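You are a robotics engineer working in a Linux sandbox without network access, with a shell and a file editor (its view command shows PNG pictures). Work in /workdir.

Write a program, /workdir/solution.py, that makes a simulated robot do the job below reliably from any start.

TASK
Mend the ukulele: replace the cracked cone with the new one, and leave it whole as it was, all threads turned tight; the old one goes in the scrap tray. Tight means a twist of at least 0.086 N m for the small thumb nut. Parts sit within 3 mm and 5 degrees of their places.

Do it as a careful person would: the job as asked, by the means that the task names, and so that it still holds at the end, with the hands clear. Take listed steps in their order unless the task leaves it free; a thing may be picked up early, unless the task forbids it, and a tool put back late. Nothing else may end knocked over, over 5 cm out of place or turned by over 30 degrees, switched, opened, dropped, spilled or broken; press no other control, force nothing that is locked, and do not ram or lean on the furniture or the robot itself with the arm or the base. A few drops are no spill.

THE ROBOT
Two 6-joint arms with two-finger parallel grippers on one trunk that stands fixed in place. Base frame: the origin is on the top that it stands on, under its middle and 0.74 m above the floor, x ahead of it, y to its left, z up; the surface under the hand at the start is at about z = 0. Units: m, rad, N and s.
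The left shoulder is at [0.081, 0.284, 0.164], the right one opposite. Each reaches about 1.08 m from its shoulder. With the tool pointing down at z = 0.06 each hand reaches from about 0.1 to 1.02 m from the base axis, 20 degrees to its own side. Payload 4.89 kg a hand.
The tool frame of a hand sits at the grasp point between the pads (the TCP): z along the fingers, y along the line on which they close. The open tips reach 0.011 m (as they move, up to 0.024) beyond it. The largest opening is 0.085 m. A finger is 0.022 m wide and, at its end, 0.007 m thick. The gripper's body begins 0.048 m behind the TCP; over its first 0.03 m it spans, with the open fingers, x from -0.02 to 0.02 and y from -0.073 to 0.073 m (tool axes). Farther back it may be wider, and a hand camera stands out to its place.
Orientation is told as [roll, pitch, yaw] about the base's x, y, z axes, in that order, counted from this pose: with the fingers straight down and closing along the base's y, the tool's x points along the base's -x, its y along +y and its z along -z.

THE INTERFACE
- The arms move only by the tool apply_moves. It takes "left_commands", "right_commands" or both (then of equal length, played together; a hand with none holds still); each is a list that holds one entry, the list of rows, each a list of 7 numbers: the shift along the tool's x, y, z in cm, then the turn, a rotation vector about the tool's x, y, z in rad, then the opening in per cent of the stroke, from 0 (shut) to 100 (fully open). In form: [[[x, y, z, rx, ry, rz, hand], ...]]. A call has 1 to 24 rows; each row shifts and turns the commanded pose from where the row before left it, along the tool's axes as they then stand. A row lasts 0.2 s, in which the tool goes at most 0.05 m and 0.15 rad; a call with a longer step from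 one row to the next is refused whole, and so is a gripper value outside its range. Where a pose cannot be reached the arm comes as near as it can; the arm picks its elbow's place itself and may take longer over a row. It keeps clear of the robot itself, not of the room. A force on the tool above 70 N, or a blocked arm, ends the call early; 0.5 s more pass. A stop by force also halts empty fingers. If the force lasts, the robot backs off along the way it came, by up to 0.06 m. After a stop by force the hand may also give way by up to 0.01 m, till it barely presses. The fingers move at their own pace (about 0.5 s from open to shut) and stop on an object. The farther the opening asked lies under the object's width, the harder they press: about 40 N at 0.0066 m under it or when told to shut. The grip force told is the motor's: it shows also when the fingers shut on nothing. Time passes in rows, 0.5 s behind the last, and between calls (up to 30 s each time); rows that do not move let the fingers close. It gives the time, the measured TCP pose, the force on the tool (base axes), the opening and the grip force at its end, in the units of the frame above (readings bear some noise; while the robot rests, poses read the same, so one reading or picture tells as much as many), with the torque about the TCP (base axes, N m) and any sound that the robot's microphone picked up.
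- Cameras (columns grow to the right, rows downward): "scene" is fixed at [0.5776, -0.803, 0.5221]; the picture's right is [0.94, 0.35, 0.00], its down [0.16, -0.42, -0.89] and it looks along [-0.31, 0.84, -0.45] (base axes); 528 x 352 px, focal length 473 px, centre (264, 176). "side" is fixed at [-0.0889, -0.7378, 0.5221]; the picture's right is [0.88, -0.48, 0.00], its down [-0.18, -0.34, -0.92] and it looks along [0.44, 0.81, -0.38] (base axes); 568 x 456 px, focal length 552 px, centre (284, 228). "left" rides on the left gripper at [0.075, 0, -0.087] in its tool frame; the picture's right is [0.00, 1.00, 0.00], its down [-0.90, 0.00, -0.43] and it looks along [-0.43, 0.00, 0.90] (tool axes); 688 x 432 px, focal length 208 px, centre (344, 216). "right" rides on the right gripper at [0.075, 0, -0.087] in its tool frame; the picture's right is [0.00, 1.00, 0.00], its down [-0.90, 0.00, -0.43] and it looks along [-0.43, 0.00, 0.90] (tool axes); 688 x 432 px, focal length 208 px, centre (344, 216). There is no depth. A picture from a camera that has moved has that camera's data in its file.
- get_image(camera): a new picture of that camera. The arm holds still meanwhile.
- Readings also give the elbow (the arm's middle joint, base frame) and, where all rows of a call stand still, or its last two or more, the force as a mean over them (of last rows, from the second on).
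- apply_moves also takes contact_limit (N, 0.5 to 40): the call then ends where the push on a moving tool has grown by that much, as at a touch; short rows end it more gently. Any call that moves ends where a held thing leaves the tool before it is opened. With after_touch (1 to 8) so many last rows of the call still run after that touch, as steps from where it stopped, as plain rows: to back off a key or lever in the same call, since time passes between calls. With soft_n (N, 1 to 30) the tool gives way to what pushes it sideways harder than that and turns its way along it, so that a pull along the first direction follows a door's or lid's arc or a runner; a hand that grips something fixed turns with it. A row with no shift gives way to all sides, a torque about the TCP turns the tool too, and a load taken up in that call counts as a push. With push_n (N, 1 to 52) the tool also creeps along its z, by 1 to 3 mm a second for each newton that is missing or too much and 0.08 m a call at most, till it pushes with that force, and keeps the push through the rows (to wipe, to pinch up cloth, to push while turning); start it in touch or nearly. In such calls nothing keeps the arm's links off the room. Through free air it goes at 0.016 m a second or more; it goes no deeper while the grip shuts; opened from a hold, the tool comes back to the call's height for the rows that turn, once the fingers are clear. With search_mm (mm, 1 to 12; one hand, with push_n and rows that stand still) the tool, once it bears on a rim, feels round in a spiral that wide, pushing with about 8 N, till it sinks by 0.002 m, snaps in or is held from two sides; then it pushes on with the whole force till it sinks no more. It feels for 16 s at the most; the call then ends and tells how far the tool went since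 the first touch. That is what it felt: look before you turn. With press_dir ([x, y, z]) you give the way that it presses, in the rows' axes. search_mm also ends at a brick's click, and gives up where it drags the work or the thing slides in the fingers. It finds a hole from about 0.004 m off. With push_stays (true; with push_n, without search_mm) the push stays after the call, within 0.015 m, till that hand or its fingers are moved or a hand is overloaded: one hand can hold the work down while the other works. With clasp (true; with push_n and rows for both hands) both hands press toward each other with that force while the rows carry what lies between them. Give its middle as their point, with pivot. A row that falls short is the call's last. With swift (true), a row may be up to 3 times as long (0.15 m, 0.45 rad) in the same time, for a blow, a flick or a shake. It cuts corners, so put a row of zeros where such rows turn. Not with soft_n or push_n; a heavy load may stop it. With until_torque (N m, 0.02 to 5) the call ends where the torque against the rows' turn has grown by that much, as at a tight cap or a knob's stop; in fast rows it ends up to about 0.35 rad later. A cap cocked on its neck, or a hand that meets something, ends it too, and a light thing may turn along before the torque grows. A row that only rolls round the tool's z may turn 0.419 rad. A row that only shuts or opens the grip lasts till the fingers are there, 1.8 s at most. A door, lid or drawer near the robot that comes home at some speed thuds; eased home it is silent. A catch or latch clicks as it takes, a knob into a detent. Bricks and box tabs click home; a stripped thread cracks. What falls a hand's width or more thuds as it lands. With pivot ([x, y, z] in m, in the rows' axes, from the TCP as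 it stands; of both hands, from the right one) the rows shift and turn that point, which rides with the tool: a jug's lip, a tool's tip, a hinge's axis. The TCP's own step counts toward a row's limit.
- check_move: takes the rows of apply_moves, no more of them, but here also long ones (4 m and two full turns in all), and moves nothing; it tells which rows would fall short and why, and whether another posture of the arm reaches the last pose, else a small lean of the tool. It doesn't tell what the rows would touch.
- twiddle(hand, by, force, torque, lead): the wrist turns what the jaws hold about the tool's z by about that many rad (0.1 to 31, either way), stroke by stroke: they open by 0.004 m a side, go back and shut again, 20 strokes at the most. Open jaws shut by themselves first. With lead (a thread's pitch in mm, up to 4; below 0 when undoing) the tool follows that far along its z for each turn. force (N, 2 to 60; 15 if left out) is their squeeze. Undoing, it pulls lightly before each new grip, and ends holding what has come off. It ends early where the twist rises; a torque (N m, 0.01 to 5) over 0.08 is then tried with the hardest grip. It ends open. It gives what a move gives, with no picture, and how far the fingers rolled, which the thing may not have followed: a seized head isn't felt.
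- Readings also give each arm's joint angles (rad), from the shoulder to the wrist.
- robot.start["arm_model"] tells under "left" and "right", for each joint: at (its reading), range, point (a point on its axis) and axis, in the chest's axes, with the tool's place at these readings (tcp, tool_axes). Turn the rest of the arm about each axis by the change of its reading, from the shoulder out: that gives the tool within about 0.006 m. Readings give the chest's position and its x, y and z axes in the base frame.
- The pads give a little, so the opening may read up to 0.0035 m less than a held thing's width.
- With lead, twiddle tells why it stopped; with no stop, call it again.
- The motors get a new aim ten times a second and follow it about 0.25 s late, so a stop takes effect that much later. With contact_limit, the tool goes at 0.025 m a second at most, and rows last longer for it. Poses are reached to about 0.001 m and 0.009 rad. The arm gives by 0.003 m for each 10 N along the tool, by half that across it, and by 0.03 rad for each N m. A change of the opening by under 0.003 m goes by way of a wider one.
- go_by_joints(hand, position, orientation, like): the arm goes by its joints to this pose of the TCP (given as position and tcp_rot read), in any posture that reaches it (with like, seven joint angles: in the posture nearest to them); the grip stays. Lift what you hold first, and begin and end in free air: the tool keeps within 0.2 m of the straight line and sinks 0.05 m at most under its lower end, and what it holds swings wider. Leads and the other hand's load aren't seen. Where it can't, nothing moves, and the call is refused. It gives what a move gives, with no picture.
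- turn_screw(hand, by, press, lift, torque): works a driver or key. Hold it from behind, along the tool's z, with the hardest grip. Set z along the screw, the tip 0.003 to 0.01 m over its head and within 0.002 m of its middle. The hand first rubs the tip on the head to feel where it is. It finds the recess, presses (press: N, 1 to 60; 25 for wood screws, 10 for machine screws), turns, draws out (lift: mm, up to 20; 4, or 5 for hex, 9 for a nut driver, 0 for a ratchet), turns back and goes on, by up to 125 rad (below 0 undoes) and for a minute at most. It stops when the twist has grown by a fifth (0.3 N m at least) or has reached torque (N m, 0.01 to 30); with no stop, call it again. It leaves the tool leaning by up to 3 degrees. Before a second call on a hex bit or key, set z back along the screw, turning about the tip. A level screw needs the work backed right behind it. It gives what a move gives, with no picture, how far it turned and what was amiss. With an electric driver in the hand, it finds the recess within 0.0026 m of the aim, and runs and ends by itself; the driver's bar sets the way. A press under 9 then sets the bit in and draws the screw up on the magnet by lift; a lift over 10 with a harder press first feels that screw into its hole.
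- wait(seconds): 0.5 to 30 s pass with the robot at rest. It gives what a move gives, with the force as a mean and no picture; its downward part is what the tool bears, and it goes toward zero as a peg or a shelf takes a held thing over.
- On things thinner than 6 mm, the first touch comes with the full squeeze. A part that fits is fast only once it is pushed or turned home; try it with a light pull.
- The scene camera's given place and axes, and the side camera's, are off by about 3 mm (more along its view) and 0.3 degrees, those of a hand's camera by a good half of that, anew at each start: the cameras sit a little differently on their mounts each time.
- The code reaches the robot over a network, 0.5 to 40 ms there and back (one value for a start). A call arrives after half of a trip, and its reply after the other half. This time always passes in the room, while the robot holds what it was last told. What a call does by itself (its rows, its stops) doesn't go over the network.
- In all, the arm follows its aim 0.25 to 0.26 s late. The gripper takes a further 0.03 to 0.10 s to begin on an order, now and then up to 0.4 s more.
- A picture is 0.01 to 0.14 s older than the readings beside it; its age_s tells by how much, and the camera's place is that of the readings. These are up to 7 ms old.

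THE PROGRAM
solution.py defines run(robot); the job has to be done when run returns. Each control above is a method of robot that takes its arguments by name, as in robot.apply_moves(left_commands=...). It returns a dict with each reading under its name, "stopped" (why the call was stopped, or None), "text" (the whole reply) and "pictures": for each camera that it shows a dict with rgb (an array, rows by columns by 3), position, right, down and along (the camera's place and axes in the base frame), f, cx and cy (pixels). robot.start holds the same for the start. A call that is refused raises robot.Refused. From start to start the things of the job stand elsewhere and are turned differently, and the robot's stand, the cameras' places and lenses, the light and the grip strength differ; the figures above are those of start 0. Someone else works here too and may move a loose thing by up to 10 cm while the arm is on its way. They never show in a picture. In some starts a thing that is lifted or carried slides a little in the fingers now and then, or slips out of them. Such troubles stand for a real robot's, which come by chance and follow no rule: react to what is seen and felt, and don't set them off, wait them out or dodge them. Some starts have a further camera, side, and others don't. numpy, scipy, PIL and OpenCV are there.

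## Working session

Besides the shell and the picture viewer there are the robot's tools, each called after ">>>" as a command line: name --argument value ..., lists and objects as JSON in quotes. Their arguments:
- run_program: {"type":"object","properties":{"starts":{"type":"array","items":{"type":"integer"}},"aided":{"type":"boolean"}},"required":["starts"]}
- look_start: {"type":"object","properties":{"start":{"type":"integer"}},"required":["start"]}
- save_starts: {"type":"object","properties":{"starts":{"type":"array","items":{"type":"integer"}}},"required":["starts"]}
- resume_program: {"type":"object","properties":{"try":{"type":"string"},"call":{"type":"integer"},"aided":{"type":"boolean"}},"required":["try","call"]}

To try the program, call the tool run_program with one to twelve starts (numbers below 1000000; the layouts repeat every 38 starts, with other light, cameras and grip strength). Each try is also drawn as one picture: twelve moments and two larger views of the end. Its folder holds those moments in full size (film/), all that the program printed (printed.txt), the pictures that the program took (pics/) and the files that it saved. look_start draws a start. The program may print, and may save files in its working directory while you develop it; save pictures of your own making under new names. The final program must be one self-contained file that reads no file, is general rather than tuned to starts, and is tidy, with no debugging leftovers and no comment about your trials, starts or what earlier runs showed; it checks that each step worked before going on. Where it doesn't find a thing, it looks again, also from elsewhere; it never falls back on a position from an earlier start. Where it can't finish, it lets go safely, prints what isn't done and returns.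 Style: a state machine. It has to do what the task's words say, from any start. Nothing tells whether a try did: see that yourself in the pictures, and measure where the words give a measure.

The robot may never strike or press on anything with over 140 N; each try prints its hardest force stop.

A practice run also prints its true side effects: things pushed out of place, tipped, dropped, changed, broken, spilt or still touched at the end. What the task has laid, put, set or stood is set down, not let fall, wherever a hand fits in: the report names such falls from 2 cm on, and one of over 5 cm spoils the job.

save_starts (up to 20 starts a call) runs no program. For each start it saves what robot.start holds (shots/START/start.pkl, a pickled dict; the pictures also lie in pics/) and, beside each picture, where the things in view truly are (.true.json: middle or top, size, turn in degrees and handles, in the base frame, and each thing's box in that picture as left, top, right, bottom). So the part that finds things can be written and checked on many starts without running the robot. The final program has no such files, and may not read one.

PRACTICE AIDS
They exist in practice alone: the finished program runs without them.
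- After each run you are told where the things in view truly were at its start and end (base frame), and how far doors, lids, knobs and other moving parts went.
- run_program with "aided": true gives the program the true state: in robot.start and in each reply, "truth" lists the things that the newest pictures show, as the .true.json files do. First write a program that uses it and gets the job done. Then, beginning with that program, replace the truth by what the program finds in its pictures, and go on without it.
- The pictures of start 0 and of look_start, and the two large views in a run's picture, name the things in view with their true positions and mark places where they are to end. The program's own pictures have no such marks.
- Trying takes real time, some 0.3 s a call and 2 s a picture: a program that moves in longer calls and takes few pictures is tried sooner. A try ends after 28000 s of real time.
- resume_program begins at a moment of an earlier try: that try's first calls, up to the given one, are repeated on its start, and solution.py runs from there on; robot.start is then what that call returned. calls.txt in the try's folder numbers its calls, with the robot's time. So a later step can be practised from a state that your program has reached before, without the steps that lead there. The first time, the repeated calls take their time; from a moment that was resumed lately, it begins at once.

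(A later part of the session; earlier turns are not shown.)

```bash
cd /workdir; cat dev/src/c_shapes.py dev/src/d_arm.py
```

```text
# ---------------------------------------------------------------- the things (mm)

# The ukulele's frame lies on its top, over the middle of the well, with the neck toward -y.
TOP_HEIGHT = 73 * MM
BODY_RADII = [      # the edge of the painted top round (0, -50), from the tail on, every 3 degrees
    156.9, 157.0, 157.2, 157.6, 158.1, 158.6, 159.1, 159.6, 159.8, 159.9, 159.5, 158.7, 157.4,
    155.5, 153.3, 150.7, 147.7, 144.3, 140.6, 136.6, 132.3, 127.8, 123.0, 118.1, 113.1, 108.0,
    102.9, 97.9, 93.4, 89.5, 86.3, 83.7, 81.7, 80.3, 79.4, 79.0, 79.0, 79.5, 80.6, 82.4, 84.8,
    88.6, 93.9, 101.1, 110.0, 119.4, 128.2, 135.5, 141.4, 146.4, 150.4, 153.2, 155.2, 156.4,
    157.3, 157.6, 157.6, 157.5, 157.3, 157.1, 157.0]


def body_outline():
    radii = np.array(BODY_RADII + BODY_RADII[-2:0:-1])
    turn = np.radians(3 * np.arange(len(radii)))
    return np.stack([-radii * np.sin(turn), radii * np.cos(turn) - 50, np.full(len(radii), -0.25)], 1)


def plate_holes():
    """The four fields of sound holes in the cover plate."""
    return [ring(2.3, 2.0, radius * math.cos(turn), radius * math.sin(turn), count=6)
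            for radius, count in ((40, 3), (50, 4), (60, 5), (69, 4))
            for quarter in range(4)
            for turn in (quarter + 0.5) * PI / 2 + (np.arange(count) - (count - 1) / 2) * 9.6 / radius]


def oblong(half_x, half_y, z):
    return np.array([(half_x, -half_y, z), (half_x, half_y, z), (-half_x, half_y, z), (-half_x, -half_y, z)], float)


BODY = Shape(body_outline(), Lines("blue", body_outline()))
PLATE = Shape(ring(92, 2), Lines("grey", ring(92, 2, count=72)), Lines("dark", *plate_holes()))
NUT = Shape(ring(9, 10), Solids("brass", drum(8.7, 6, 14.8), drum(5.8, 0, 6)),
            Lines("dark", ring(2.3, 14.8, count=24)))
TAILPIECE = Shape(oblong(17, 25, 4),
                  Solids("brass", block((-17, 17), (-25, 25), (0, 3)), block((-17, 17), (-25, -18), (0, 11.4))))
BISCUIT = Shape(ring(20, 12), Solids("dark", drum(20, 6, 13.5)),
                Solids("light", block((-17.8, 17.8), (-2, 2), (13.5, 21.5))))
NEW_CONE = Shape(ring(74, 2), Solids("grey", np.vstack([drum(74, 0, 1.9, count=64), ring(20, 27)])))
TRAY = Shape(oblong(90, 90, 25), Solids("red", block((-89, 89), (-89, 89), (0, 35))))


class RidgedCone(Shape):
    """The old cone has the colour of the table, so it is told by the run of its ridges."""

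    def __init__(self):
        loops = [ring(radius, (74 - radius) * 0.39, count=48) for radius in np.arange(26, 73, 3.3)]
        super().__init__(ring(74, 2), Lines("light", *loops, ring(10.5, 27), ring(20, 27)))

    def scores(self, view, poses, slack=None):
        poses = np.asarray(poses)
        lines = self.groups[0]
        turned = poses[:, :3, :3].transpose(0, 2, 1)
        pixels = view.project(lines.points @ turned + poses[:, None, :3, 3])
        ahead = view.project((lines.points + 0.1 * MM * lines.tangents) @ turned + poses[:, None, :3, 3])
        along = unit(ahead - pixels)
        grain = view.sample("grain", pixels)
        agree = (grain[..., 0] * (along[..., 1] ** 2 - along[..., 0] ** 2)
                 - grain[..., 1] * 2 * along[..., 0] * along[..., 1])
        seen = view.sample("seen", pixels)
        return (seen * agree).sum(1) / np.maximum(seen.sum(1), seen.shape[1] * 0.6)

    def fit(self, views, pose, spread, pivot=None):
        for share in (0.6, 0.3, 0.12):
            pose = self.scan(views, pose, np.array(spread) * share, pivot, counts=5)
        return pose, float(np.mean([self.score(view, pose) for view in views]))

    def spots(self, view, centre, half, level, yaws, count):
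        places = grid_round(centre, half, 12 * MM).reshape(-1, 2)
        poses = np.tile(frame(z=level), (len(places), 1, 1))
        poses[:, :2, 3] = places
        scores = np.concatenate([self.scores(view, some) for some in np.array_split(poses, 16)])
        best = []
        while len(best) < count and scores.max() > 0.25:
            best.append(poses[scores.argmax()])
            scores[np.linalg.norm(places - place_of(best[-1])[:2], axis=1) < 0.07] = 0
        return best


OLD_CONE = RidgedCone()


# ---------------------------------------------------------------- the arms

class Trouble(Exception):
    """A step did not work out; it may be tried again."""


class Arm:
    """One arm with its gripper and its hand camera."""

    STROKE = 0.085
    REST_ROUTES = {     # bearing from the arm's foot, distance from it, height and yaw of the hand
        "left": [(-0.7, 0.34, 0.62, -0.3), (-1.2, 0.29, 0.66, -0.8), (-1.7, 0.28, 0.66, -1.2)],
        "right": [(-0.2, 0.36, 0.60, 0.0), (-0.85, 0.28, 0.66, -1.3)],
    }

    def __init__(self, robot, side):
        self.robot, self.side = robot, side
        self.read(robot.start)
        self.opening = self.STROKE
        self.mid_yaw = -0.9 if side == "left" else 0.9      # the middle of the wrist's range
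        self.resting = False
        self.calibrated = False
        self.hurried = False        # whether the last move was fast enough to leave a sway
        self.foot = np.add(robot.start["chest position"], robot.start["arm_model"][side]["point"][0])[:2]
        picture = robot.start["pictures"][side]
        camera = np.eye(4)
        camera[:3] = np.stack([picture[key] for key in ("right", "down", "along", "position")], axis=1)
        self.mount = inverse(self.pose) @ camera

    def read(self, reply):
        roll, pitch, yaw = reply[self.side + "_tcp_rot"]
        joints = reply[self.side + "_joint angles"]
        wound = (joints[6] - joints[0]) * (1 if self.side == "left" else -1)
        self.angles = np.array([wound + wrap(yaw - wound), pitch, roll])
        self.pose = frame(*reply[self.side + "_position"], *self.angles)
        self.gap = reply[self.side + "_finger_gap"]
        return reply

    def look(self):
        if self.hurried:
            self._stand()
        picture = self.robot.get_image(camera=self.side)["pictures"][self.side]
        return View(picture, self.pose, self.mount, self.gap)

    def _row(self, start, end):
        change = inverse(start) @ end
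        turn = Rotation.from_matrix(change[:3, :3]).as_rotvec()
        row = [*(place_of(change) * TOOL_AXES * 100), *(turn * TOOL_AXES), self.opening / self.STROKE * 100]
        return [float(value) for value in row]

    def _rows_to(self, target, step, share=1.0):
        """Rows along the straight line, with the wrist winding the way that has room."""
        angles = angles_of(target)
        about = self.angles[0] if abs(wrap(angles[0] - self.angles[0])) < 0.4 else self.mid_yaw
        angles[0] = about + wrap(angles[0] - about)
        start = np.concatenate([place_of(self.pose), self.angles])
        way = (np.concatenate([place_of(target), angles]) - start) * share
        count = max(1, math.ceil(np.linalg.norm(way[:3]) / step), math.ceil(np.abs(way[3:]).sum() / 0.14))
        poses = frames(start + np.linspace(0, 1, count + 1)[:, None] * way)
        return [self._row(first, second) for first, second in zip(poses, poses[1:])]

    def _play(self, rows, **options):
        """Runs the rows. Tells whether a touch that was asked for ended them."""
        self.hurried = np.linalg.norm(rows[-1][:3]) > 0.6 or np.linalg.norm(rows[-1][3:6]) > 0.03
        for first in range(0, len(rows), 24):
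            commands = {self.side + "_commands": [rows[first:first + 24]]}
            stopped = self.read(self.robot.apply_moves(**commands, **options))["stopped"]
            if stopped and "left the tool" in stopped:
                raise Trouble("the part left the fingers")
            if stopped and not options:
                raise Trouble("the arm was stopped on its way")
            if stopped:
                return True
        return False

    def _stand(self, count=1, **options):
        return self._play([self._row(self.pose, self.pose)] * count, **options)

    def misses(self, target):
        """The distance and the angle by which the hand is off a pose."""
        change = inverse(target) @ self.pose
        return np.linalg.norm(place_of(change)), Rotation.from_matrix(change[:3, :3]).magnitude()

    def reaches(self, target):
        commands = {self.side + "_commands": [self._rows_to(target, 0.1)[:24]]}
        return not any("fall short" in key for key in self.robot.check_move(**commands))

    def move(self, target, step=0.04):
        self._play(self._rows_to(target, step))
        distance, angle = self.misses(target)
        if distance > 0.012 or angle > 0.08:
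            raise Trouble(f"the {self.side} arm cannot get there")

    def settle(self, target, within=0.35 * MM):
        """Works off the small error that friction leaves after a move."""
        for _ in range(10):
            distance, angle = self.misses(target)
            if apart(self.pose, target) < within and distance < 3 * within and angle < 20 * within:
                break
            self._play(self._rows_to(target, 0.02, 1.0 if distance > 2 * MM else 0.7))

    def feel_to(self, target, force=3.0, step=MM):
        """Goes slowly toward a pose. Tells whether it touched something."""
        return self._play(self._rows_to(target, step), contact_limit=force)

    def wriggle(self, width_mm):
        """Presses a held part lightly and feels round for the hole or stud under it."""
        self._stand(2, push_n=5, search_mm=width_mm)

    def open_to(self, width):
        if width != self.opening:
            self.opening = min(width, self.STROKE)
            self._stand()

    def shut(self):
        self.opening = 0.0
        self._stand(2)

    def twiddle(self, turn, force, torque):
        """Turns a nut along its thread, tightening if turn is above 0. Gives the reply."""
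        reply = self.read(self.robot.twiddle(hand=self.side, by=turn, force=force, torque=torque,
                                             lead=math.copysign(0.05, turn)))
        self.opening = 0.0 if "come off" in (reply["stopped"] or "") else self.gap
        return reply

    def rise_to(self, height, step=0.04):
        if self.pose[2, 3] < height - 2 * MM:
            self.move(raised(self.pose, height - self.pose[2, 3]), step)

    def _rest_route(self):
        return [frame(*(self.foot + far * np.array([math.cos(bearing), math.sin(bearing)])), height, yaw)
                for bearing, far, height, yaw in self.REST_ROUTES[self.side]]

    def rest(self):
        """Folds the arm up, out of the other one's way."""
        if not self.resting:
            self.rise_to(HIGH)
            for pose in self._rest_route():
                self.move(pose)
            self.resting = True

    def wake(self, over):
        """Brings the hand high over a place."""
        if self.resting:
            for pose in self._rest_route()[-2::-1]:
                self.move(pose)
            self.resting = False
        self.rise_to(HIGH)
        self.move(frame(over[0], over[1], HIGH))
```

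```bash
cd /workdir; cat dev/src/e_job.py
```

```text
# ---------------------------------------------------------------- the parts

THREAD_PITCH_MM = 0.7
TIGHTENING_TORQUE = 0.13
HIGH = 0.40                 # a height of the hand that clears everything on the table
CLEAR = 0.14                # one that clears the ukulele and the parts
LEVEL = np.array([MM, MM, 0, 0.01, 0, 0])       # how a thing that stands level can be off
AHEAD = np.array([0.35, 0.0])                   # the middle of the work space


class Part:
    """A piece of the ukulele and what is known of it. Lengths are given in mm."""

    def __init__(self, name, shape, seat, grasp, width, period=None, shelf=None,
                 headroom=16, carry=25, search=3, sink=0):
        self.name, self.shape = name, shape
        self.seat = frame_mm(*seat)                     # its place in the ukulele's frame
        self.shelf = shelf and frame_mm(*shelf)         # where it waits on the ukulele's top
        self.grasp = frame_mm(*grasp)                   # the hand's pose in its own frame
        self.width = width * MM                         # between the pads
        self.period = period                            # the turn after which it looks the same
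        self.headroom = headroom * MM                   # lift that frees it from its seat
        self.carry = carry * MM                         # height over the top at which it travels
        self.search = search                            # how far to feel round for its seat
        self.sink = sink * MM                           # the way that its thread draws it down
        self.pose = None                                # where it was seen last
        self.held = None                                # its pose in the hand's frame
        self.mounted = shape is not NEW_CONE            # whether it sits in its place
        self.done = False                               # whether the present stage is through with it

    def freedom(self, spread_mm):
        return LEVEL * spread_mm * [1, 1, 1, self.period is not None, 1, 1]


def ukulele_parts():
    def nut(name, seat, shelf, grasp_height, carry):
        return Part(name, NUT, seat, (0, 0, grasp_height), 18, shelf=shelf,
                    headroom=9, carry=carry, search=2.5, sink=4)

    nuts = [nut("tail nut", (0, 84, 5), (0, -114), 30.0, 34),
            nut("far nut", (66, -52, 2), (48, -108), 27.3, 18),
            nut("near nut", (-66, -52, 2), (-48, -108), 27.3, 18)]
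    tailpiece = Part("tailpiece", TAILPIECE, (0, 84, 2), (0, -15, 23.3, -PI / 2), 34, 2 * PI, (58, -150),
                     headroom=14, carry=34)
    plate = Part("cover plate", PLATE, (0, 0, 0), (0, 0, 42.3), 16, 2 * PI, headroom=17, carry=28)
    biscuit = Part("biscuit bridge", BISCUIT, (0, 0, -7), (0, 0, 39.0), 4, PI, (-58, -150),
                   headroom=9, carry=22)
    old_cone = Part("cracked cone", OLD_CONE, (0, 0, -28), (0, 0, 43.6), 40, headroom=31, carry=26)
    new_cone = Part("new cone", NEW_CONE, (0, 0, -28), (0, 0, 43.6), 40, headroom=31, carry=26)
    return nuts, tailpiece, plate, biscuit, old_cone, new_cone


# ---------------------------------------------------------------- the work bench

class Bench:
    """Finds the things on the table, and picks, carries and places the parts."""

    def __init__(self, robot):
        self.left, self.right = Arm(robot, "left"), Arm(robot, "right")
        self.arm = None             # the arm at work
        self.load = None            # the part in its hand
        self.body = None            # the ukulele's pose
        self.tray = None
        self.nuts, self.tailpiece, self.plate, self.biscuit, self.old_cone, self.new_cone = ukulele_parts()

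    # ---- moving about

    def use(self, arm):
        if self.arm is not arm:
            other = self.right if arm is self.left else self.left
            arm.rise_to(HIGH)
            other.rest()
            arm.wake(AHEAD if self.body is None else place_of(self.body))
            self.arm = arm
        if not arm.calibrated:
            self.calibrate()

    def gate(self):
        """The free point between the ukulele and the table on its left."""
        return place_of(self.body)[:2] + [0.0, 0.23]

    def beyond_gate(self, pose):
        return pose[1, 3] > self.body[1, 3] + 0.14

    def go_over(self, target):
        """Takes the empty hand to a pose from above."""
        arm = self.arm
        if apart(arm.pose, target) > 15 * MM or arm.misses(target)[1] > 0.2:
            arm.rise_to(CLEAR)
            height = max(CLEAR, target[2, 3])
            if self.beyond_gate(arm.pose) != self.beyond_gate(target):
                arm.move(frame(*self.gate(), max(height, arm.pose[2, 3]), *angles_of(target)))
            if arm.pose[2, 3] > height + 0.03 or target[2, 3] < height - 5 * MM:
                arm.move(raised(target, max(height, min(arm.pose[2, 3], height + 0.03)) - target[2, 3]))
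        arm.move(target)

    def vantages(self):
        """Poses from which the camera looks straight down on much of the table."""
        places = [(0.38, 0.02), (0.36, 0.30), (0.52, 0.30), (0.34, -0.16)]
        if self.arm is self.right:
            places = [(0.33, 0.18), (0.33, 0.0), (0.20, 0.15), (0.33, -0.18)]
        return [frame(x, y, 0.35, 0.0, 0.44) for x, y in places]

    def overviews(self):
        for vantage in self.vantages():
            self.arm.open_to(Arm.STROKE)
            self.arm.rise_to(vantage[2, 3])
            self.arm.move(vantage)
            yield self.arm.look()

    # ---- the ukulele

    def find_body(self):
        for view in self.overviews():
            for guess in BODY.spots(view, place_of(view.hand), 0.35, TOP_HEIGHT, np.arange(48) * PI / 24, 2):
                pose, score = BODY.find_near([view], guess, LEVEL * 9)
                if score > 0.45:
                    self.body = pose
                    return
        raise Trouble("the ukulele was not found")

    def calibrate(self):
        if self.body is None:
            self.find_body()
        arm, views = self.arm, []
        arm.open_to(Arm.STROKE)
        for x, y, z, yaw, pitch in ((20, 0, 100, 0, 0.5), (10, 80, 67, 0, 0), (10, -110, 67, 0, 0),
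                                    (0, -120, 67, -PI / 2, 0), (0, -50, 107, PI / 2, 0.35), (0, 40, 67, PI / 2, 0)):
            arm.move(frame(*place_of(self.body @ frame_mm(x, y, z)), yaw, pitch))
            views.append(arm.look())
        rough = BODY.find_near(views[:1], self.body, LEVEL * 9)[0]
        mount, pose, score = calibrate(views, BODY, rough, arm.mount)
        if score < 0.45:
            self.body = None
            raise Trouble("the hand camera could not be calibrated")
        arm.mount, arm.calibrated, self.body = mount, True, pose

    def follow_body(self, view):
        """The ukulele lies loose in its cradle, so it is measured anew before each step."""
        if self.load:
            view = view.without(apply(view.hand @ self.load.held, self.load.shape.points))
        for spread in (4, 12):
            pose, score = BODY.find_near([view], self.body, LEVEL * spread * [1, 1, 1, 0.5, 1, 1])
            if score > 0.45:
                self.body = pose
                return
        raise Trouble("the ukulele is not where it was")

    def on_body(self, pose):
        x, y, _ = place_of(inverse(self.body) @ pose) / MM
        return cv2.pointPolygonTest(body_outline()[:, :2].astype(np.float32), (x, y), False) > 0

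    # ---- finding parts

    def grasp_of(self, part, pose):
        """The hand's pose for a part at this pose, with the wrist the easy way round."""
        if part.period is None:
            pose = pose @ frame(yaw=self.easy_yaw() - angles_of(pose)[0])
        grasp = pose @ part.grasp
        if abs(wrap(angles_of(grasp)[0] - self.easy_yaw())) > PI / 2 + 0.3:
            grasp = grasp @ frame(yaw=PI)
        return grasp

    def easy_yaw(self):
        return 0.0 if self.arm is self.left else PI / 2

    def inspect(self, part, guess, spread=9):
        """Looks at a place from close above. Gives the part's pose if it stands there."""
        self.arm.open_to(part.width + 0.03)
        self.go_over(raised(self.grasp_of(part, guess), max(0.032, part.headroom + 0.02)))
        view = self.arm.look()
        if self.on_body(guess):
            self.follow_body(view)
        pose, score = part.shape.find_near([view], guess, part.freedom(spread), counts=13)
        return pose if score > 0.55 else None

    def candidates(self, part, view):
        """The places in a picture where the part may stand, the likeliest first."""
        count = 1 if part.period is None else round(part.period / 0.26)
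        yaws = angles_of(part.pose if part.pose is not None else self.body)[0] + np.arange(count) * 0.26
        others = [nut.pose for nut in self.nuts if nut is not part and nut.pose is not None]
        found = []
        for level in (TOP_HEIGHT, 0.0):
            for guess in part.shape.spots(view, place_of(view.hand), 0.45, level, yaws, 5):
                taken = part in self.nuts and any(apart(guess, other) < 12 * MM for other in others)
                x, y, _ = place_of(inverse(self.body) @ guess) / MM
                inside = cv2.pointPolygonTest(body_outline()[:, :2].astype(np.float32), (x, y), True)
                if (inside > 0 if level > 0 else inside < -80 and y > 0) and not taken:
                    found.append(part.shape.find_near([view], guess, part.freedom(8)))
        return [pose for pose, score in sorted(found, key=lambda entry: -entry[1]) if score > 0.55][:2]

    def find(self, part):
        """Finds a part where it was last, else anywhere on the table."""
        pose = self.inspect(part, self.body @ part.seat if part.mounted else part.pose)
        if pose is None:
            for view in self.overviews():
                guesses = self.candidates(part, view)
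                pose = next((seen for seen in map(lambda g: self.inspect(part, g), guesses) if seen is not None), None)
                if pose is not None:
                    break
        if pose is None:
            raise Trouble(f"the {part.name} was not found")
        part.pose = pose
        return pose

    def find_tray(self, views):
        for view in views:
            for guess in TRAY.spots(view, place_of(view.hand), 0.45, 0.0, np.arange(12) * PI / 24, 2):
                pose, score = TRAY.find_near([view], guess, LEVEL * 8)
                if score > 0.45:
                    self.tray = pose
                    return
        raise Trouble("the scrap tray was not found")

    def free_place(self, radius):
        """A bare place on the table, on the left of the ukulele, that the left hand reaches."""
        grid = grid_round(self.gate(), 0.5, 5 * MM)
        bare = np.zeros(grid.shape[:2], np.uint8)
        for number, view in enumerate(self.overviews()):
            bare |= view.flatten("wood", grid, 0.0) * view.flatten("seen", grid, 0.0) > 0.5
            whole = cv2.morphologyEx(bare, cv2.MORPH_CLOSE, np.ones((3, 3)))
            room = cv2.distanceTransform(whole, cv2.DIST_L2, 5) * 5 * MM - radius
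            reach = np.linalg.norm(grid - self.left.foot, axis=2)
            way = np.linalg.norm(grid - self.gate(), axis=2)
            merit = np.minimum(room, 0.04) - 0.06 * way
            merit[(room < 0.012) | (reach < 0.28) | (reach > 0.7) | (grid[..., 1] < self.gate()[1])] = -1
            if number >= 2 and merit.max() > -1:
                return frame(*grid[np.unravel_index(merit.argmax(), merit.shape)], 0.0, angles_of(self.body)[0])
        raise Trouble("there is no free place on the table")

    # ---- handling parts

    def pick(self, part):
        arm = self.arm
        pose = self.find(part)
        grasp = self.grasp_of(part, pose)
        arm.open_to(part.width + 0.016)
        if arm.feel_to(raised(grasp, 0.016), 6.0, 5 * MM):
            raise Trouble(f"something is in the way of the {part.name}")
        again, score = part.shape.find_near([arm.look()], pose, part.freedom(4))
        if score < 0.45 or apart(again, pose) > 2.5 * MM:
            raise Trouble(f"the {part.name} has been moved")
        grasp = self.grasp_of(part, again)
        arm.settle(raised(grasp, 0.016), 0.7 * MM)
        sunk = finger_reach(part.width) - finger_reach(arm.opening)
        if arm.feel_to(grasp, 5.0, 3 * MM) and arm.misses(grasp)[0] > 2 * MM + sunk:
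            raise Trouble(f"the fingers did not get round the {part.name}")
        arm.settle(grasp, 0.5 * MM)
        arm.shut()
        if abs(arm.gap - part.width) > 3.5 * MM or arm.gap < part.width / 2:
            raise Trouble(f"the fingers missed the {part.name}")
        self.take(part, again)

    def take(self, part, near):
        """Notes how a part sits in the fingers, which have just shut on it where it stands."""
        pose, score = part.shape.find_near([self.arm.look()], near, part.freedom(2))
        part.pose = pose if score > 0.4 else near
        part.held = inverse(self.arm.pose) @ part.pose
        if part.period is None:
            part.held = part.held @ frame(yaw=-angles_of(part.held)[0])
        self.load = part

    def check_hold(self, view=None):
        """Makes sure that the load is still in the fingers. Tells whether it has slid in them."""
        arm, part = self.arm, self.load
        if arm.gap < part.width * 0.6:
            raise Trouble(f"the {part.name} left the fingers")
        view = view or arm.look()
        if part in self.nuts:
            return False
        before = arm.pose @ part.held
        pads = arm.pose @ frame(z=4 * MM - finger_reach(arm.gap))
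        now, score = part.shape.find_near([view], before, [6 * MM, 0, 6 * MM, 0, 0.25, 0], pads, counts=11)
        pixels = [view.project(apply(pose, part.shape.points)) for pose in (before, now)]
        slid = (np.linalg.norm(pixels[1] - pixels[0], axis=1).mean() > 1.0
                and score > part.shape.score(view, before) + 0.1)
        if slid:
            part.held = inverse(arm.pose) @ now
        return slid

    def hand_for(self, pose):
        """The hand's pose that brings the load to this one."""
        part = self.load
        if part.period is None:
            pose = frame(*place_of(pose), self.easy_yaw())
        elif part.period == PI:
            turn = wrap(angles_of(pose @ inverse(part.held))[0] - self.easy_yaw(), PI)
            pose = frame(*place_of(pose), self.easy_yaw() + turn + angles_of(part.held)[0])
        return pose @ inverse(part.held)

    def carry(self, goal, headroom):
        """Takes the load, as low as it can go, to a little over a goal."""
        arm, part = self.arm, self.load
        yaw = angles_of(goal)[0]
        high, low = TOP_HEIGHT + part.carry, 0.048
        start = arm.pose @ part.held
        outside = [self.beyond_gate(start), self.beyond_gate(goal)]
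        first, last = (low if beyond else high for beyond in outside)
        arm.rise_to(arm.pose[2, 3] + first - start[2, 3], 0.008)
        self.check_hold()
        stops = [frame(*self.gate(), first, yaw), frame(*self.gate(), last, yaw)] if first != last else []
        for stop in stops + [frame(*place_of(goal)[:2], last, yaw)]:
            arm.move(self.hand_for(stop), 0.018)
            part.pose = frame(*place_of(stop)[:2], TOP_HEIGHT if self.on_body(stop) else 0.0, yaw)
        if last > goal[2, 3] + headroom + 2 * MM:
            self.check_hold()
            if arm.feel_to(self.hand_for(raised(goal, headroom)), 4.0, 5 * MM):
                raise Trouble(f"something is in the way of the {part.name}")

    def lower(self, goal, step=MM):
        """Lowers the load till it bears. Gives the height at which it stays over the goal."""
        target = self.hand_for(goal)
        if not self.arm.feel_to(raised(target, -8 * MM), step=step):
            raise Trouble(f"the {self.load.name} finds no hold")
        return self.arm.pose[2, 3] - target[2, 3]

    def let_go(self):
        arm, part = self.arm, self.load
        part.pose = arm.pose @ part.held
        arm.open_to(part.width + 0.014)
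        self.load = None
        arm.move(raised(arm.pose, 0.025), 0.01)

    def set_down(self, goal):
        part = self.load
        self.carry(goal, 8 * MM)
        if self.lower(goal) > 5 * MM:
            raise Trouble(f"the place for the {part.name} is not free")
        self.let_go()
        part.pose = frame(*place_of(part.pose)[:2], goal[2, 3], angles_of(part.pose)[0])
        self.find(part)

    def seat(self):
        """Lowers the load into its place in the ukulele, and keeps hold of it."""
        arm, part = self.arm, self.load
        self.carry(self.body @ raised(part.seat, part.sink), part.headroom)
        for attempt in range(4):
            view = arm.look()
            self.check_hold(view)
            self.follow_body(view)
            goal = self.body @ raised(part.seat, part.sink)
            arm.settle(self.hand_for(raised(goal, part.headroom)))
            height = self.lower(goal)
            if height > 1.5 * MM and attempt > 0:
                arm.wriggle(part.search)
                height = arm.pose[2, 3] - self.hand_for(goal)[2, 3]
            if height < 1.5 * MM:
                return
            arm.rise_to(self.hand_for(raised(goal, part.headroom))[2, 3], 0.005)
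        raise Trouble(f"the {part.name} does not go into its place")

    def sits(self, part):
        """Looks whether a part sits in its place."""
        pose = self.inspect(part, self.body @ part.seat, 4)
        if pose is None:
            return False
        part.pose = pose
        seat = self.body @ part.seat
        turn = wrap(angles_of(pose)[0] - angles_of(seat)[0], part.period) if part.period else 0.0
        return apart(pose, seat) < 2.5 * MM and abs(turn) < 0.07


# ---------------------------------------------------------------- the job

class State(enum.Enum):
    SURVEY = "find the ukulele, the tray and the new cone"
    UNSCREW = "take off the thumb nuts"
    STRIP = "take off the tailpiece, the cover plate and the biscuit bridge"
    SCRAP = "put the cracked cone in the scrap tray"
    REBUILD = "fit the new cone, the biscuit bridge, the cover plate and the tailpiece"
    SCREW = "fit and tighten the thumb nuts"
    CHECK = "check the ukulele"
    DONE = "done"


class Job(Bench):
    """The state machine. Each state does one step, checks it and names the state that follows."""

    TRIES = 3

    def run(self, state=State.SURVEY):
        steps = {State.SURVEY: self.survey, State.UNSCREW: self.unscrew, State.STRIP: self.strip,
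                 State.SCRAP: self.scrap, State.REBUILD: self.rebuild, State.SCREW: self.screw,
                 State.CHECK: self.check}
        failures = 0
        while state is not State.DONE and failures < self.TRIES:
            try:
                state, failures = steps[state](), 0
            except (Trouble, self.left.robot.Refused) as trouble:
                print(f"While trying to {state.value}: {trouble}.")
                failures += 1
                self.recover()
        self.withdraw()
        if state is State.DONE:
            print("The ukulele is mended.")
        else:
            states = list(State)
            print("Not done: " + "; ".join(rest.value for rest in states[states.index(state):-1]) + ".")

    def recover(self):
        """Brings the hand to a safe state: empty or holding its load, and free of the work."""
        arm, part = self.arm, self.load
        if part and arm.gap < part.width * 0.6:
            self.load = None
        if arm and not self.load:
            arm.open_to(max(arm.gap + 0.01, arm.opening))
            arm.rise_to(CLEAR, 0.015)

    def withdraw(self):
        if self.load:
            self.arm.feel_to(raised(self.arm.pose, -0.15), step=3 * MM)
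            self.let_go()
        for arm in (self.left, self.right):
            arm.rise_to(HIGH)

    def survey(self):
        self.use(self.left)
        for view in self.overviews():
            for pose in self.candidates(self.new_cone, view)[:1]:
                self.new_cone.pose = pose
            if self.new_cone.pose is not None:
                break
        else:
            raise Trouble("the new cone was not found")
        self.find_tray(self.overviews())
        return State.UNSCREW

    def unscrew(self):
        nut = next((nut for nut in self.nuts if not nut.done), None)
        if nut is None:
            return State.STRIP
        if nut.mounted:
            self.undo_nut(nut)
        elif not self.load:
            self.pick(nut)
        self.set_down(self.body @ nut.shelf)
        nut.done = True
        return State.UNSCREW

    def straddle(self, nut, height):
        """Puts the open fingers round a nut that is this high on its stud."""
        arm = self.arm
        grasp = self.grasp_of(nut, self.body @ raised(nut.seat, height))
        arm.open_to(nut.width + 0.012)
        self.go_over(raised(grasp, 0.02))
        self.follow_body(arm.look())
        grasp = self.grasp_of(nut, self.body @ raised(nut.seat, height))
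        arm.settle(raised(grasp, 0.02), 0.7 * MM)
        if arm.feel_to(grasp, 5.0, 3 * MM) and arm.misses(grasp)[0] > 3 * MM:
            raise Trouble(f"the fingers did not get round the {nut.name}")
        arm.settle(grasp)

    def undo_nut(self, nut):
        arm = self.arm
        self.straddle(nut, nut.sink)
        for _ in range(5):
            if "come off" in (arm.twiddle(-25, 30, 0.3)["stopped"] or ""):
                break
        else:
            raise Trouble(f"the {nut.name} does not come off")
        nut.mounted, nut.pose, nut.held = False, self.body @ nut.seat, inverse(nut.grasp)
        self.load = nut

    def strip(self):
        part = next((part for part in (self.tailpiece, self.plate, self.biscuit) if not part.done), None)
        if part is None:
            return State.SCRAP
        if not self.load:
            self.spot = self.free_place(0.092) if part.shelf is None else None
            self.pick(part)
            part.mounted = False
        self.set_down(self.spot if part.shelf is None else self.body @ part.shelf)
        part.done = True
        return State.STRIP

    def scrap(self):
        cone = self.old_cone
        if not self.load:
            self.pick(cone)
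            cone.mounted = False
        for _ in range(3):
            goal = raised(self.tray, 4 * MM)
            self.carry(goal, 0.044)
            view = self.arm.look()
            pose, score = TRAY.find_near([view.without(apply(view.hand @ cone.held, cone.shape.points))],
                                         self.tray, LEVEL * 8)
            if score > 0.4:
                self.tray = pose
                break
            self.arm.rise_to(0.2, 0.018)
            self.arm.move(self.hand_for(frame(*self.gate(), 0.16)), 0.018)
            self.find_tray([self.arm.look()])
        goal = raised(self.tray, 4 * MM)
        self.arm.settle(self.hand_for(raised(goal, 0.044)), MM)
        if self.arm.feel_to(self.hand_for(raised(goal, 8 * MM)), 3.0, 3 * MM) or self.lower(goal) > 5 * MM:
            raise Trouble("the cracked cone does not go into the tray")
        self.let_go()
        if self.inspect(cone, goal, 14) is None:
            raise Trouble("the cracked cone is not in the tray")
        for part in (*self.nuts, self.tailpiece, self.plate, self.biscuit):
            part.done = False
        return State.REBUILD

    def rebuild(self):
        order = (self.new_cone, self.biscuit, self.plate, self.tailpiece)
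        part = next((part for part in order if not part.done), None)
        if part is None:
            return State.SCREW
        if not self.load:
            near_left_foot = np.linalg.norm(place_of(part.pose)[:2] - self.left.foot) < 0.275
            self.use(self.right if near_left_foot else self.left)
            self.pick(part)
        self.seat()
        self.let_go()
        part.mounted = True
        if not self.sits(part):
            raise Trouble(f"the {part.name} does not sit in its place")
        part.done = True
        return State.REBUILD

    def screw(self):
        nut = next((nut for nut in self.nuts[::-1] if not nut.done), None)
        if nut is None:
            return State.CHECK
        arm = self.arm
        if not nut.mounted:
            if not self.load:
                self.pick(nut)
            self.seat()
            self.load, nut.mounted = None, True
            arm.twiddle(20, 15, TIGHTENING_TORQUE)
        for _ in range(4):
            self.straddle(nut, 2 * MM)
            if "rose" in (arm.twiddle(25, 15, TIGHTENING_TORQUE)["stopped"] or ""):
                break
        else:
            raise Trouble(f"the {nut.name} does not get tight")
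        arm.move(raised(arm.pose, 0.025), 0.01)
        if not self.sits(nut):
            raise Trouble(f"the {nut.name} does not sit in its place")
        nut.done = True
        return State.SCREW

    def check(self):
        for part in (self.plate, self.tailpiece):
            if not self.sits(part):
                raise Trouble(f"the {part.name} does not sit in its place")
        return State.DONE


def run(robot):
    Job(robot).run()
```

```bash
cd /workdir; cat dev/hook.py dev/vt.py dev/slides.py dev/res.py; cat /tmp/t4.py; cat /tmp/x.py
```

```text
# ======================= practice hook (not part of the final program)
import pickle as _pk, traceback as _tb, functools as _ft
_S={'n':0,'clock':0,'depth':0,'truth':None,'calls':0,'job':None}
def _log(*a):
    with open('log.txt','a') as f: print(f"[{_S['clock']:.0f} c{_S['calls']}]"+' '*_S['depth'],*a,file=f)
def _f(x):
    if isinstance(x,np.ndarray) and x.shape==(4,4): return '<%.1f %.1f %.1f|%.1f %.1f %.1f>'%(*(x[:3,3]*1000),*np.degrees(angles_of(x)))
    if isinstance(x,Part): return x.name
    if isinstance(x,Arm): return x.side
    if isinstance(x,(View,dict)): return '.'
    if isinstance(x,(tuple,list)): return '('+' '.join(_f(y) for y in x)+')'
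    if isinstance(x,(float,np.floating)): return '%.4f'%x
    return str(x)[:40]
def _tr(name,near):
    name='small thumb nut' if name.endswith('nut') else name
    c=[t for t in (_S['truth'] or []) if t['name']==name and 'centre' in t]
    if not c or near is None: return ''
    t=min(c,key=lambda t:np.linalg.norm(np.array(t['centre'][:2])-near[:2,3]))
    return 'TRUE(%d %d f%d y%d t%d)'%(round(t['centre'][0]*1000),round(t['centre'][1]*1000),round(t['foot_top_z'][0]*1000),(t['yaw']+270)%360-180,t['tilt'])
def _wrap(cls,name,after=None):
    fn=getattr(cls,name)
    @_ft.wraps(fn)
    def w(self,*a,**k):
        if after is None: _log('>',name,*map(_f,a))
        _S['depth']+=1
        try: r=fn(self,*a,**k)
        except Trouble as e:
            if not hasattr(e,'seen'): e.seen=1;_log('!! TROUBLE',name,e)
            raise
        finally: _S['depth']-=1
        if after is not None: _log(name,*map(_f,a),'->',_f(r),after(self))
        return r
    setattr(cls,name,w)
_read=Arm.read
def _read2(self,reply):
    _S['clock']=reply['clock'];_S['truth']=reply.get('truth',_S['truth']);self.reply=reply;r=_read(self,reply);j=_S['job']
    if j is not None:
        _S['calls']+=1
        st=reply['stopped']
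        if st and 'as much as was asked' not in st: _log('STOP',st[:160])
        if j.load is not None and _S['truth']: _log('   ~',_f(self.pose@j.load.held),_tr(j.load.name,self.pose),'gap%.1f'%(self.gap*1000))
    return r
Arm.read=_read2
def _look(self):
    if self.hurried:
        b=self.pose;self._stand();pass
    rep=self.robot.get_image(camera=self.side);p=dict(rep['pictures'][self.side]);_S['truth']=rep.get('truth');_S['n']+=1;_S['calls']+=1;j=_S['job']
    p.update(hand=self.pose,mount=self.mount,gap=self.gap,truth=_S['truth'],side=self.side,body=j.body,load=j.load and (j.load.name,j.load.held))
    _pk.dump(p,open(f"p{_S['n']:03d}.pkl",'wb'));_log('pic',_S['n'],_f(self.pose))
    return View(p,self.pose,self.mount,self.gap)
Arm.look=_look
_names={id(v):k for k,v in list(globals().items()) if isinstance(v,Shape)}
_fn=Shape.find_near
def _fn2(self,views,pose,*a,**k):
    r=_fn(self,views,pose,*a,**k);n=_names.get(id(self),'?')
    _log('  see',n,_f(r[0]),'s%.2f'%r[1],_tr({'NUT':'nut','TAILPIECE':'tailpiece','PLATE':'cover plate','BISCUIT':'biscuit bridge','OLD_CONE':'cracked cone','NEW_CONE':'new cone','TRAY':'scrap tray'}.get(n,'?'),r[0]));return r
Shape.find_near=_fn2
_st=lambda a:_f(a.pose)+' F'+str(a.reply[a.side+'_wrist_force'])+' gap%.1f'%(a.gap*1000)
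for _n in ('settle','feel_to','wriggle','shut'): _wrap(Arm,_n,_st)
_wrap(Arm,'twiddle',lambda a:_st(a)+' rolled %s T%s'%(a.reply.get('fingers rolled'),a.reply[a.side+'_wrist_torque']))
for _n in ('check_hold','lower','sits','free_place','take'): _wrap(Job,_n,lambda j:(_f(j.load.held) if j.load else ''))
_wrap(Job,'calibrate',lambda j:_f(j.body))
for _n in ('use','pick','find','carry','let_go','set_down','seat','recover'): _wrap(Job,_n)
def _state(name):
    fn=getattr(Job,name)
    def w(self):
        snap={k:v for k,v in self.__dict__.items()};rb=self.left.robot
        self.left.robot=self.right.robot=None
        try: _pk.dump(_plain(self),open(f"snap{_S['calls']:04d}.pkl",'wb'))
        finally: self.left.robot=self.right.robot=rb
        _log('=====',name);return fn(self)
    setattr(Job,name,w)
def _plain(j):
    parts=[*j.nuts,j.tailpiece,j.plate,j.biscuit,j.old_cone,j.new_cone]
    return dict(parts=[{k:v for k,v in p.__dict__.items() if k in('pose','held','mounted','done')} for p in parts],arms=[{k:a.__dict__[k] for k in('mount','calibrated','resting','opening')} for a in(j.left,j.right)],arm=j.arm and j.arm.side,load=j.load and j.load.name,body=j.body,tray=j.tray)
for _n in ('survey','unscrew','strip','scrap','rebuild','screw','check'): _state(_n)
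def run(robot):
    try:
        j=Job(robot);_S['job']=j;j.run()
    except Exception:
        _log(_tb.format_exc());print(_tb.format_exc()[-600:])
import sys,glob,pickle; sys.path.insert(0,'/workdir/dev')
for f in sorted(glob.glob('/workdir/dev/src/[a-c]_*.py')): exec(compile(open(f).read(),f,'exec'))
from vis import P,sheet,save,Image
import lay
NOM=np.eye(4);NOM[:3,:3]=np.diag(TOOL_AXES)@np.array([[0,1,0],[-.9026,0,-.4305],[-.4305,0,.9026]]).T;NOM[:3,3]=[-.075,0,.087]
def handof(p):
    if 'hand' in p: return p['hand']
    H=np.eye(4);H[:3,:3]=p['R']@np.diag(TOOL_AXES);H[:3,3]=p['tcp'];return H
def mountof(x):
    D=np.eye(4);D[:3,:3]=Rotation.from_rotvec(x[3:6]).as_matrix();D[:3,3]=x[:3];return NOM@D
def V(p,mount=None):
    v=View(p,handof(p),p.get('mount',NOM) if mount is None else mount,p['gap']);v.rgb=p['rgb'];v.p=p;return v
def fmt(T): return f"{(T[:3,3]*1000).round(2).tolist()} {np.degrees(angles_of(T)).round(2).tolist()}"
def draw(v,items,box=None,k=4,mask=True,size=None,shade=None):
    px=[(v.trace(T,*g.edges(v,T))) for sh,T in items for g in sh.groups]
    if box is None:
        a=np.vstack([p for p,_ in px]);c=(a.max(0)+a.min(0))/2;r=max((a.max(0)-a.min(0))/[4,3])*.5+5;box=[int(c[0]-4*r),int(c[1]-3*r),int(c[0]+4*r),int(c[1]+3*r)]
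    if size: k=size/(box[2]-box[0])
    im=v.rgb.copy() if shade is None else np.dstack([(np.clip(v.shades[shade],0,1)*255).astype(np.uint8)]*3)
    if mask: im[v.shades['seen']<.5,1]//=2;im[v.shades['seen']<.5,2]|=64
    im=np.array(Image.fromarray(im).crop(box).resize((int((box[2]-box[0])*k),int((box[3]-box[1])*k)),Image.BICUBIC))
    for p,n in px:
        for q,m in zip((p+.5-box[:2])*k,n):
            cv2.line(im,tuple(int(t) for t in np.clip(q,-999,9999)),tuple(int(t) for t in np.clip(q+m*3,-999,9999)),(0,255,0));cv2.circle(im,tuple(int(t) for t in np.clip(q,-999,9999)),1,(255,0,0),-1)
    return im
"""lists moments at which the true pose of the load jumps against the believed one"""
import re,sys,glob
for d in sorted(glob.glob(f'/workdir/runs/{sys.argv[1]}*'),key=lambda d:int(d.split('start')[1])):
    last=None;print(d[14:]);name=''
    for l in open(d+'/log.txt'):
        m=re.search(r'> pick (.*)',l)
        if m: name=m.group(1);last=None
        if '===== unscrew' in l: name='nut';last=None
        if 'check_hold' in l and '-> True' in l: print('     ',l.strip()[:100])
        if 'TROUBLE' in l and 'cannot get' not in l: print('     ',re.sub(' +',' ',l.strip())[:100])
        m=re.search(r'~ <(\S+) (\S+) (\S+)\|(\S+) (\S+) (\S+)> TRUE\((\S+) (\S+) f(\S+) y(\S+) t(\S+)\) gap(\S+)',l)
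        if not m: continue
        v=list(map(float,m.groups()));e=[v[6]-v[0],v[7]-v[1],v[8]-v[2],v[10]]
        if last is None: last=[0,0,0,0]
        if max(abs(a-b) for a,b in zip(e,last))>2.6: print('  ',l.split(']')[0]+']',name,'dx %.0f dy %.0f dz %.0f tilt %.0f'%tuple(e),'z%.0f gap%.1f'%(v[2],v[11]))
        last=e
"""usage: res.py run snapcall [extra.py]  -> builds solution.py that resumes from this snapshot"""
import sys,pickle,base64,subprocess,glob
run,call=sys.argv[1],int(sys.argv[2])
snap=pickle.load(open(f'/workdir/runs/{run}/snap{call:04d}.pkl','rb'))
st=pickle.load(open('/workdir/shots/3/start.pkl','rb'))
snap['fill']={'arm_model':st['arm_model'],'chest position':st['chest position'],'pictures':{k:{a:b for a,b in v.items() if a!='rgb'} for k,v in st['pictures'].items()}}
state=[l.split()[-1] for l in open(f'/workdir/runs/{run}/log.txt') if f' c{call}] =====' in l][-1]
open('/tmp/resume.py','w').write(f'''
_SNAP=_pk.loads(__import__('base64').b64decode({base64.b64encode(pickle.dumps(snap))!r}))
class _Rb:
    def __init__(s,r): s.r=r;s.start=dict(r.start);s.start.update(_SNAP['fill'])
    def __getattr__(s,k): return getattr(s.r,k)
def _restore(robot):
    j=Job(_Rb(robot));parts=[*j.nuts,j.tailpiece,j.plate,j.biscuit,j.old_cone,j.new_cone]
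    for p,d in zip(parts,_SNAP['parts']): p.__dict__.update(d)
    for a,d in zip((j.left,j.right),_SNAP['arms']): a.__dict__.update(d)
    j.arm=getattr(j,_SNAP['arm']);j.load=next((p for p in parts if p.name==_SNAP['load']),None);j.body=_SNAP['body'];j.tray=_SNAP['tray']
    _S['job']=j;_S['calls']={call};return j
def _go(j): j.run(State.{state.upper()})
def run(robot):
    try: _go(_restore(robot))
    except Exception:
        _log(_tb.format_exc());print(_tb.format_exc()[-600:])
''')
subprocess.run(['/workdir/dev/mk.sh','dev/hook.py','/tmp/resume.py',*sys.argv[3:]]);print(state)
exec(open('/workdir/dev/vt.py').read())
def drops(name):
    for d in sorted(glob.glob('/workdir/runs/013_start*')):
        for r in pickle.load(open(d+'/drops.pkl','rb')):
            if r['name'].endswith(name): r['run']=d.split('/')[-1];yield r
def crop(p,c,r,size):
    v=V(p);uv=v.project(np.array(c));h=r*208/np.linalg.norm(apply(v.to_camera,np.array(c)))
    return np.array(Image.fromarray(p['rgb']).crop([int(uv[0]-h),int(uv[1]-h),int(uv[0]+h),int(uv[1]+h)]).resize((size,size),Image.BICUBIC))
if __name__=='__main__':
  ims=[]
  for r in [r for r in drops('nut') if r['truth']['tilt']>20][:9]:
    ims+=[crop(P(r['run'],n),r['truth']['centre'],0.022,115) for n in range(r['first'],r['first']+5)]
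  for r in list(drops('tailpiece'))[1:6]+list(drops('bridge'))[:4]:
    ims+=[crop(P(r['run'],n),r['truth']['centre'],0.042,115) for n in range(r['first'],r['first']+5)]
  sheet(ims,cols=10)

def run(robot):
  try:
    j=Job(robot);_S['job']=j;j.survey();a=j.left
    rng=np.random.default_rng(int(j.tray[0,3]*1e6));U=rng.uniform;rec=[]
    Job.check_hold=lambda s,v=None:False
    def truth(part,near):
        a.read(robot.wait(seconds=1.5));a.look()
        name='small thumb nut' if part in j.nuts else part.name
        c=[t for t in _S['truth'] if t['name']==name and 'centre' in t]
        return min(c,key=lambda t:np.linalg.norm(np.array(t['centre'][:2])-near[:2])) if c else None
    def drop(part,x,y,h,lean,yaw,speed):
        at=j.body@frame_mm(x,y);ground=TOP_HEIGHT if j.on_body(at) or part in(j.plate,j.new_cone) else 0
        a.rise_to(0.165,0.01)
        T=frame(at[0,3],at[1,3],0.17,yaw,lean);a.move(T,0.02)
        a.feel_to(raised(T,ground+h*MM-0.17-(T[:3,:3]@part.held[:3,3])[2]),3.0,5*MM)
        d=U(0,2*PI);a.opening=part.width+0.02
        P1=[frame(np.cos(d)*speed*k,np.sin(d)*speed*k)@a.pose for k in range(3)]
        j.load=None
        try: a._play([a._row(p,q) for p,q in zip(P1,P1[1:])])
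        except Trouble: pass
        a.rise_to(0.19,0.02);a.open_to(0.085)
        a.move(frame(at[0,3]+U(-.02,.02),at[1,3]+U(-.03,.03),0.2));t=truth(part,at[:3,3]);n0=_S['n'];_log('DROP',part.name,t)
        if t is None: return
        c=np.array(t['centre'])+U(-.006,.006,3);big=part in(j.plate,j.new_cone)
        for yaw in (-160,-70,20,110):
            try: a.move(frame(c[0],c[1],max(c[2]+(0.10 if big else 0.055),0.125),np.radians(yaw)));a.look()
            except Trouble: break
        rec.append(dict(name=part.name,first=n0,last=_S['n'],truth=t,at=at,body=j.body));_pk.dump(rec,open('drops.pkl','wb'))
        part.pose=frame(*t['centre'])
    spots=[(U(-50,50),U(-125,-100),U(10,30)),(rng.choice([-1,1])*U(20,60),U(-70,-30),U(10,30)),(U(-170,-135),U(-100,100),U(30,50))]
    for nut,(x,y,h) in zip(j.nuts,spots):
        j.undo_nut(nut);a.rise_to(a.pose[2,3]+0.012,0.006);a.look()
        drop(nut,x,y,h,U(-0.9,0.3) if x<-130 else U(-0.9,0.9),U(-1.5,1.5),U(0,0.01))
    j.pick(j.tailpiece);x,y=[(U(-60,60),U(-160,-120)),(U(-70,-30),U(-60,40)),(U(-70,-30),U(-160,-90)),(U(-105,-75),U(-100,0))][rng.integers(4)]
    drop(j.tailpiece,x,y,U(25,45),U(-1,1),U(-1.5,1.5),U(0,0.012))
    j.pick(j.plate);drop(j.plate,U(-30,30),U(125,175),20,0,0,0.005)
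    j.pick(j.biscuit);r=U(30,85);w=U(-1,1)
    drop(j.biscuit,r*np.sin(w),-r*np.cos(w),U(8,25),U(-.6,.6),U(-1.5,1.5),U(0,0.012))
  except Exception:
    _log(_tb.format_exc());print(_tb.format_exc()[-200:])
```

View /workdir/start0/pics/000_scene.png

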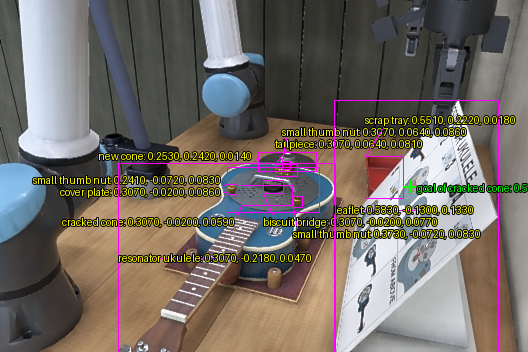

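```bash
cd /workdir; ls runs/011_start0 | head -30; ls runs/011_start0/film; cat dev/vis.py | head -60; python /tmp/t4.py; cp /tmp/a.png /tmp/drops.png; nproc; free -g
```

```text
calls.txt
film
film.png
log.txt
p001.pkl
p002.pkl
p003.pkl
p004.pkl
p005.pkl
p006.pkl
p007.pkl
p008.pkl
p009.pkl
p010.pkl
p011.pkl
p012.pkl
p013.pkl
p014.pkl
p015.pkl
p016.pkl
p017.pkl
p018.pkl
p019.pkl
p020.pkl
p021.pkl
p022.pkl
p023.pkl
p024.pkl
p025.pkl
p026.pkl
00_0s.png
01_20s.png
02_45s.png
03_185s.png
04_252s.png
05_465s.png
06_645s.png
07_798s.png
08_933s.png
09_1092s.png
10_1428s.png
11_1669s.png
import json, numpy as np, cv2
from PIL import Image
def load(path):
    d=json.load(open(path+'.json'));d={k:(np.array(v) if isinstance(v,list) else v) for k,v in d.items()}
    d['rgb']=np.array(Image.open(path+'.png').convert('RGB'));return d
def proj(c,P):
    d=np.asarray(P)-c['position'];z=d@c['along']
    return np.stack([c['cx']+c['f']*(d@c['right'])/z,c['cy']+c['f']*(d@c['down'])/z],-1)
def rect(c,ctr,z,half,res,grid=0.01,off=0.5):
    hx,hy=half if hasattr(half,'__len__') else (half,half)
    xs=np.arange(-hx,hx+1e-9,res);ys=np.arange(-hy,hy+1e-9,res)
    X,Y=np.meshgrid(xs,ys,indexing='ij')
    uv=(proj(c,np.stack([X+ctr[0],Y+ctr[1],X*0+z],-1))-off).astype(np.float32)
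    im=cv2.remap(c['rgb'],uv[...,0],uv[...,1],cv2.INTER_CUBIC)
    if grid:
        for i in np.arange(-int(hx/grid),int(hx/grid)+1):
            r=int(round((i*grid+hx)/res))
            cv2.putText(im,str(int(round(i*grid*1000))),(0,r+4),0,0.35,(255,0,0))
            for j in np.arange(-int(hy/grid),int(hy/grid)+1):
                q=int(round((j*grid+hy)/res));cv2.drawMarker(im,(q,r),(255,0,0) if i*j==0 else (0,255,0),cv2.MARKER_CROSS,5)
                if i==0: cv2.putText(im,str(int(round(j*grid*1000))),(q-10,10),0,0.35,(255,0,0))
    return im
def save(im,p='/tmp/a.png'): Image.fromarray(im).save(p)
import pickle
def P(run,n): return pickle.load(open(f'/workdir/runs/{run}/p{n:03d}.pkl','rb'))
def sheet(ims,out='/tmp/a.png',cols=2,scale=1.0,crop=None):
    import sys; sys.path.insert(0,'/workdir')
    from mont import mont
    mont(ims,out,cols,scale,crop)
2
               total        used        free      shared  buff/cache   available
Mem:               3           0           3           0           0           3
Swap:              0           0           0
```

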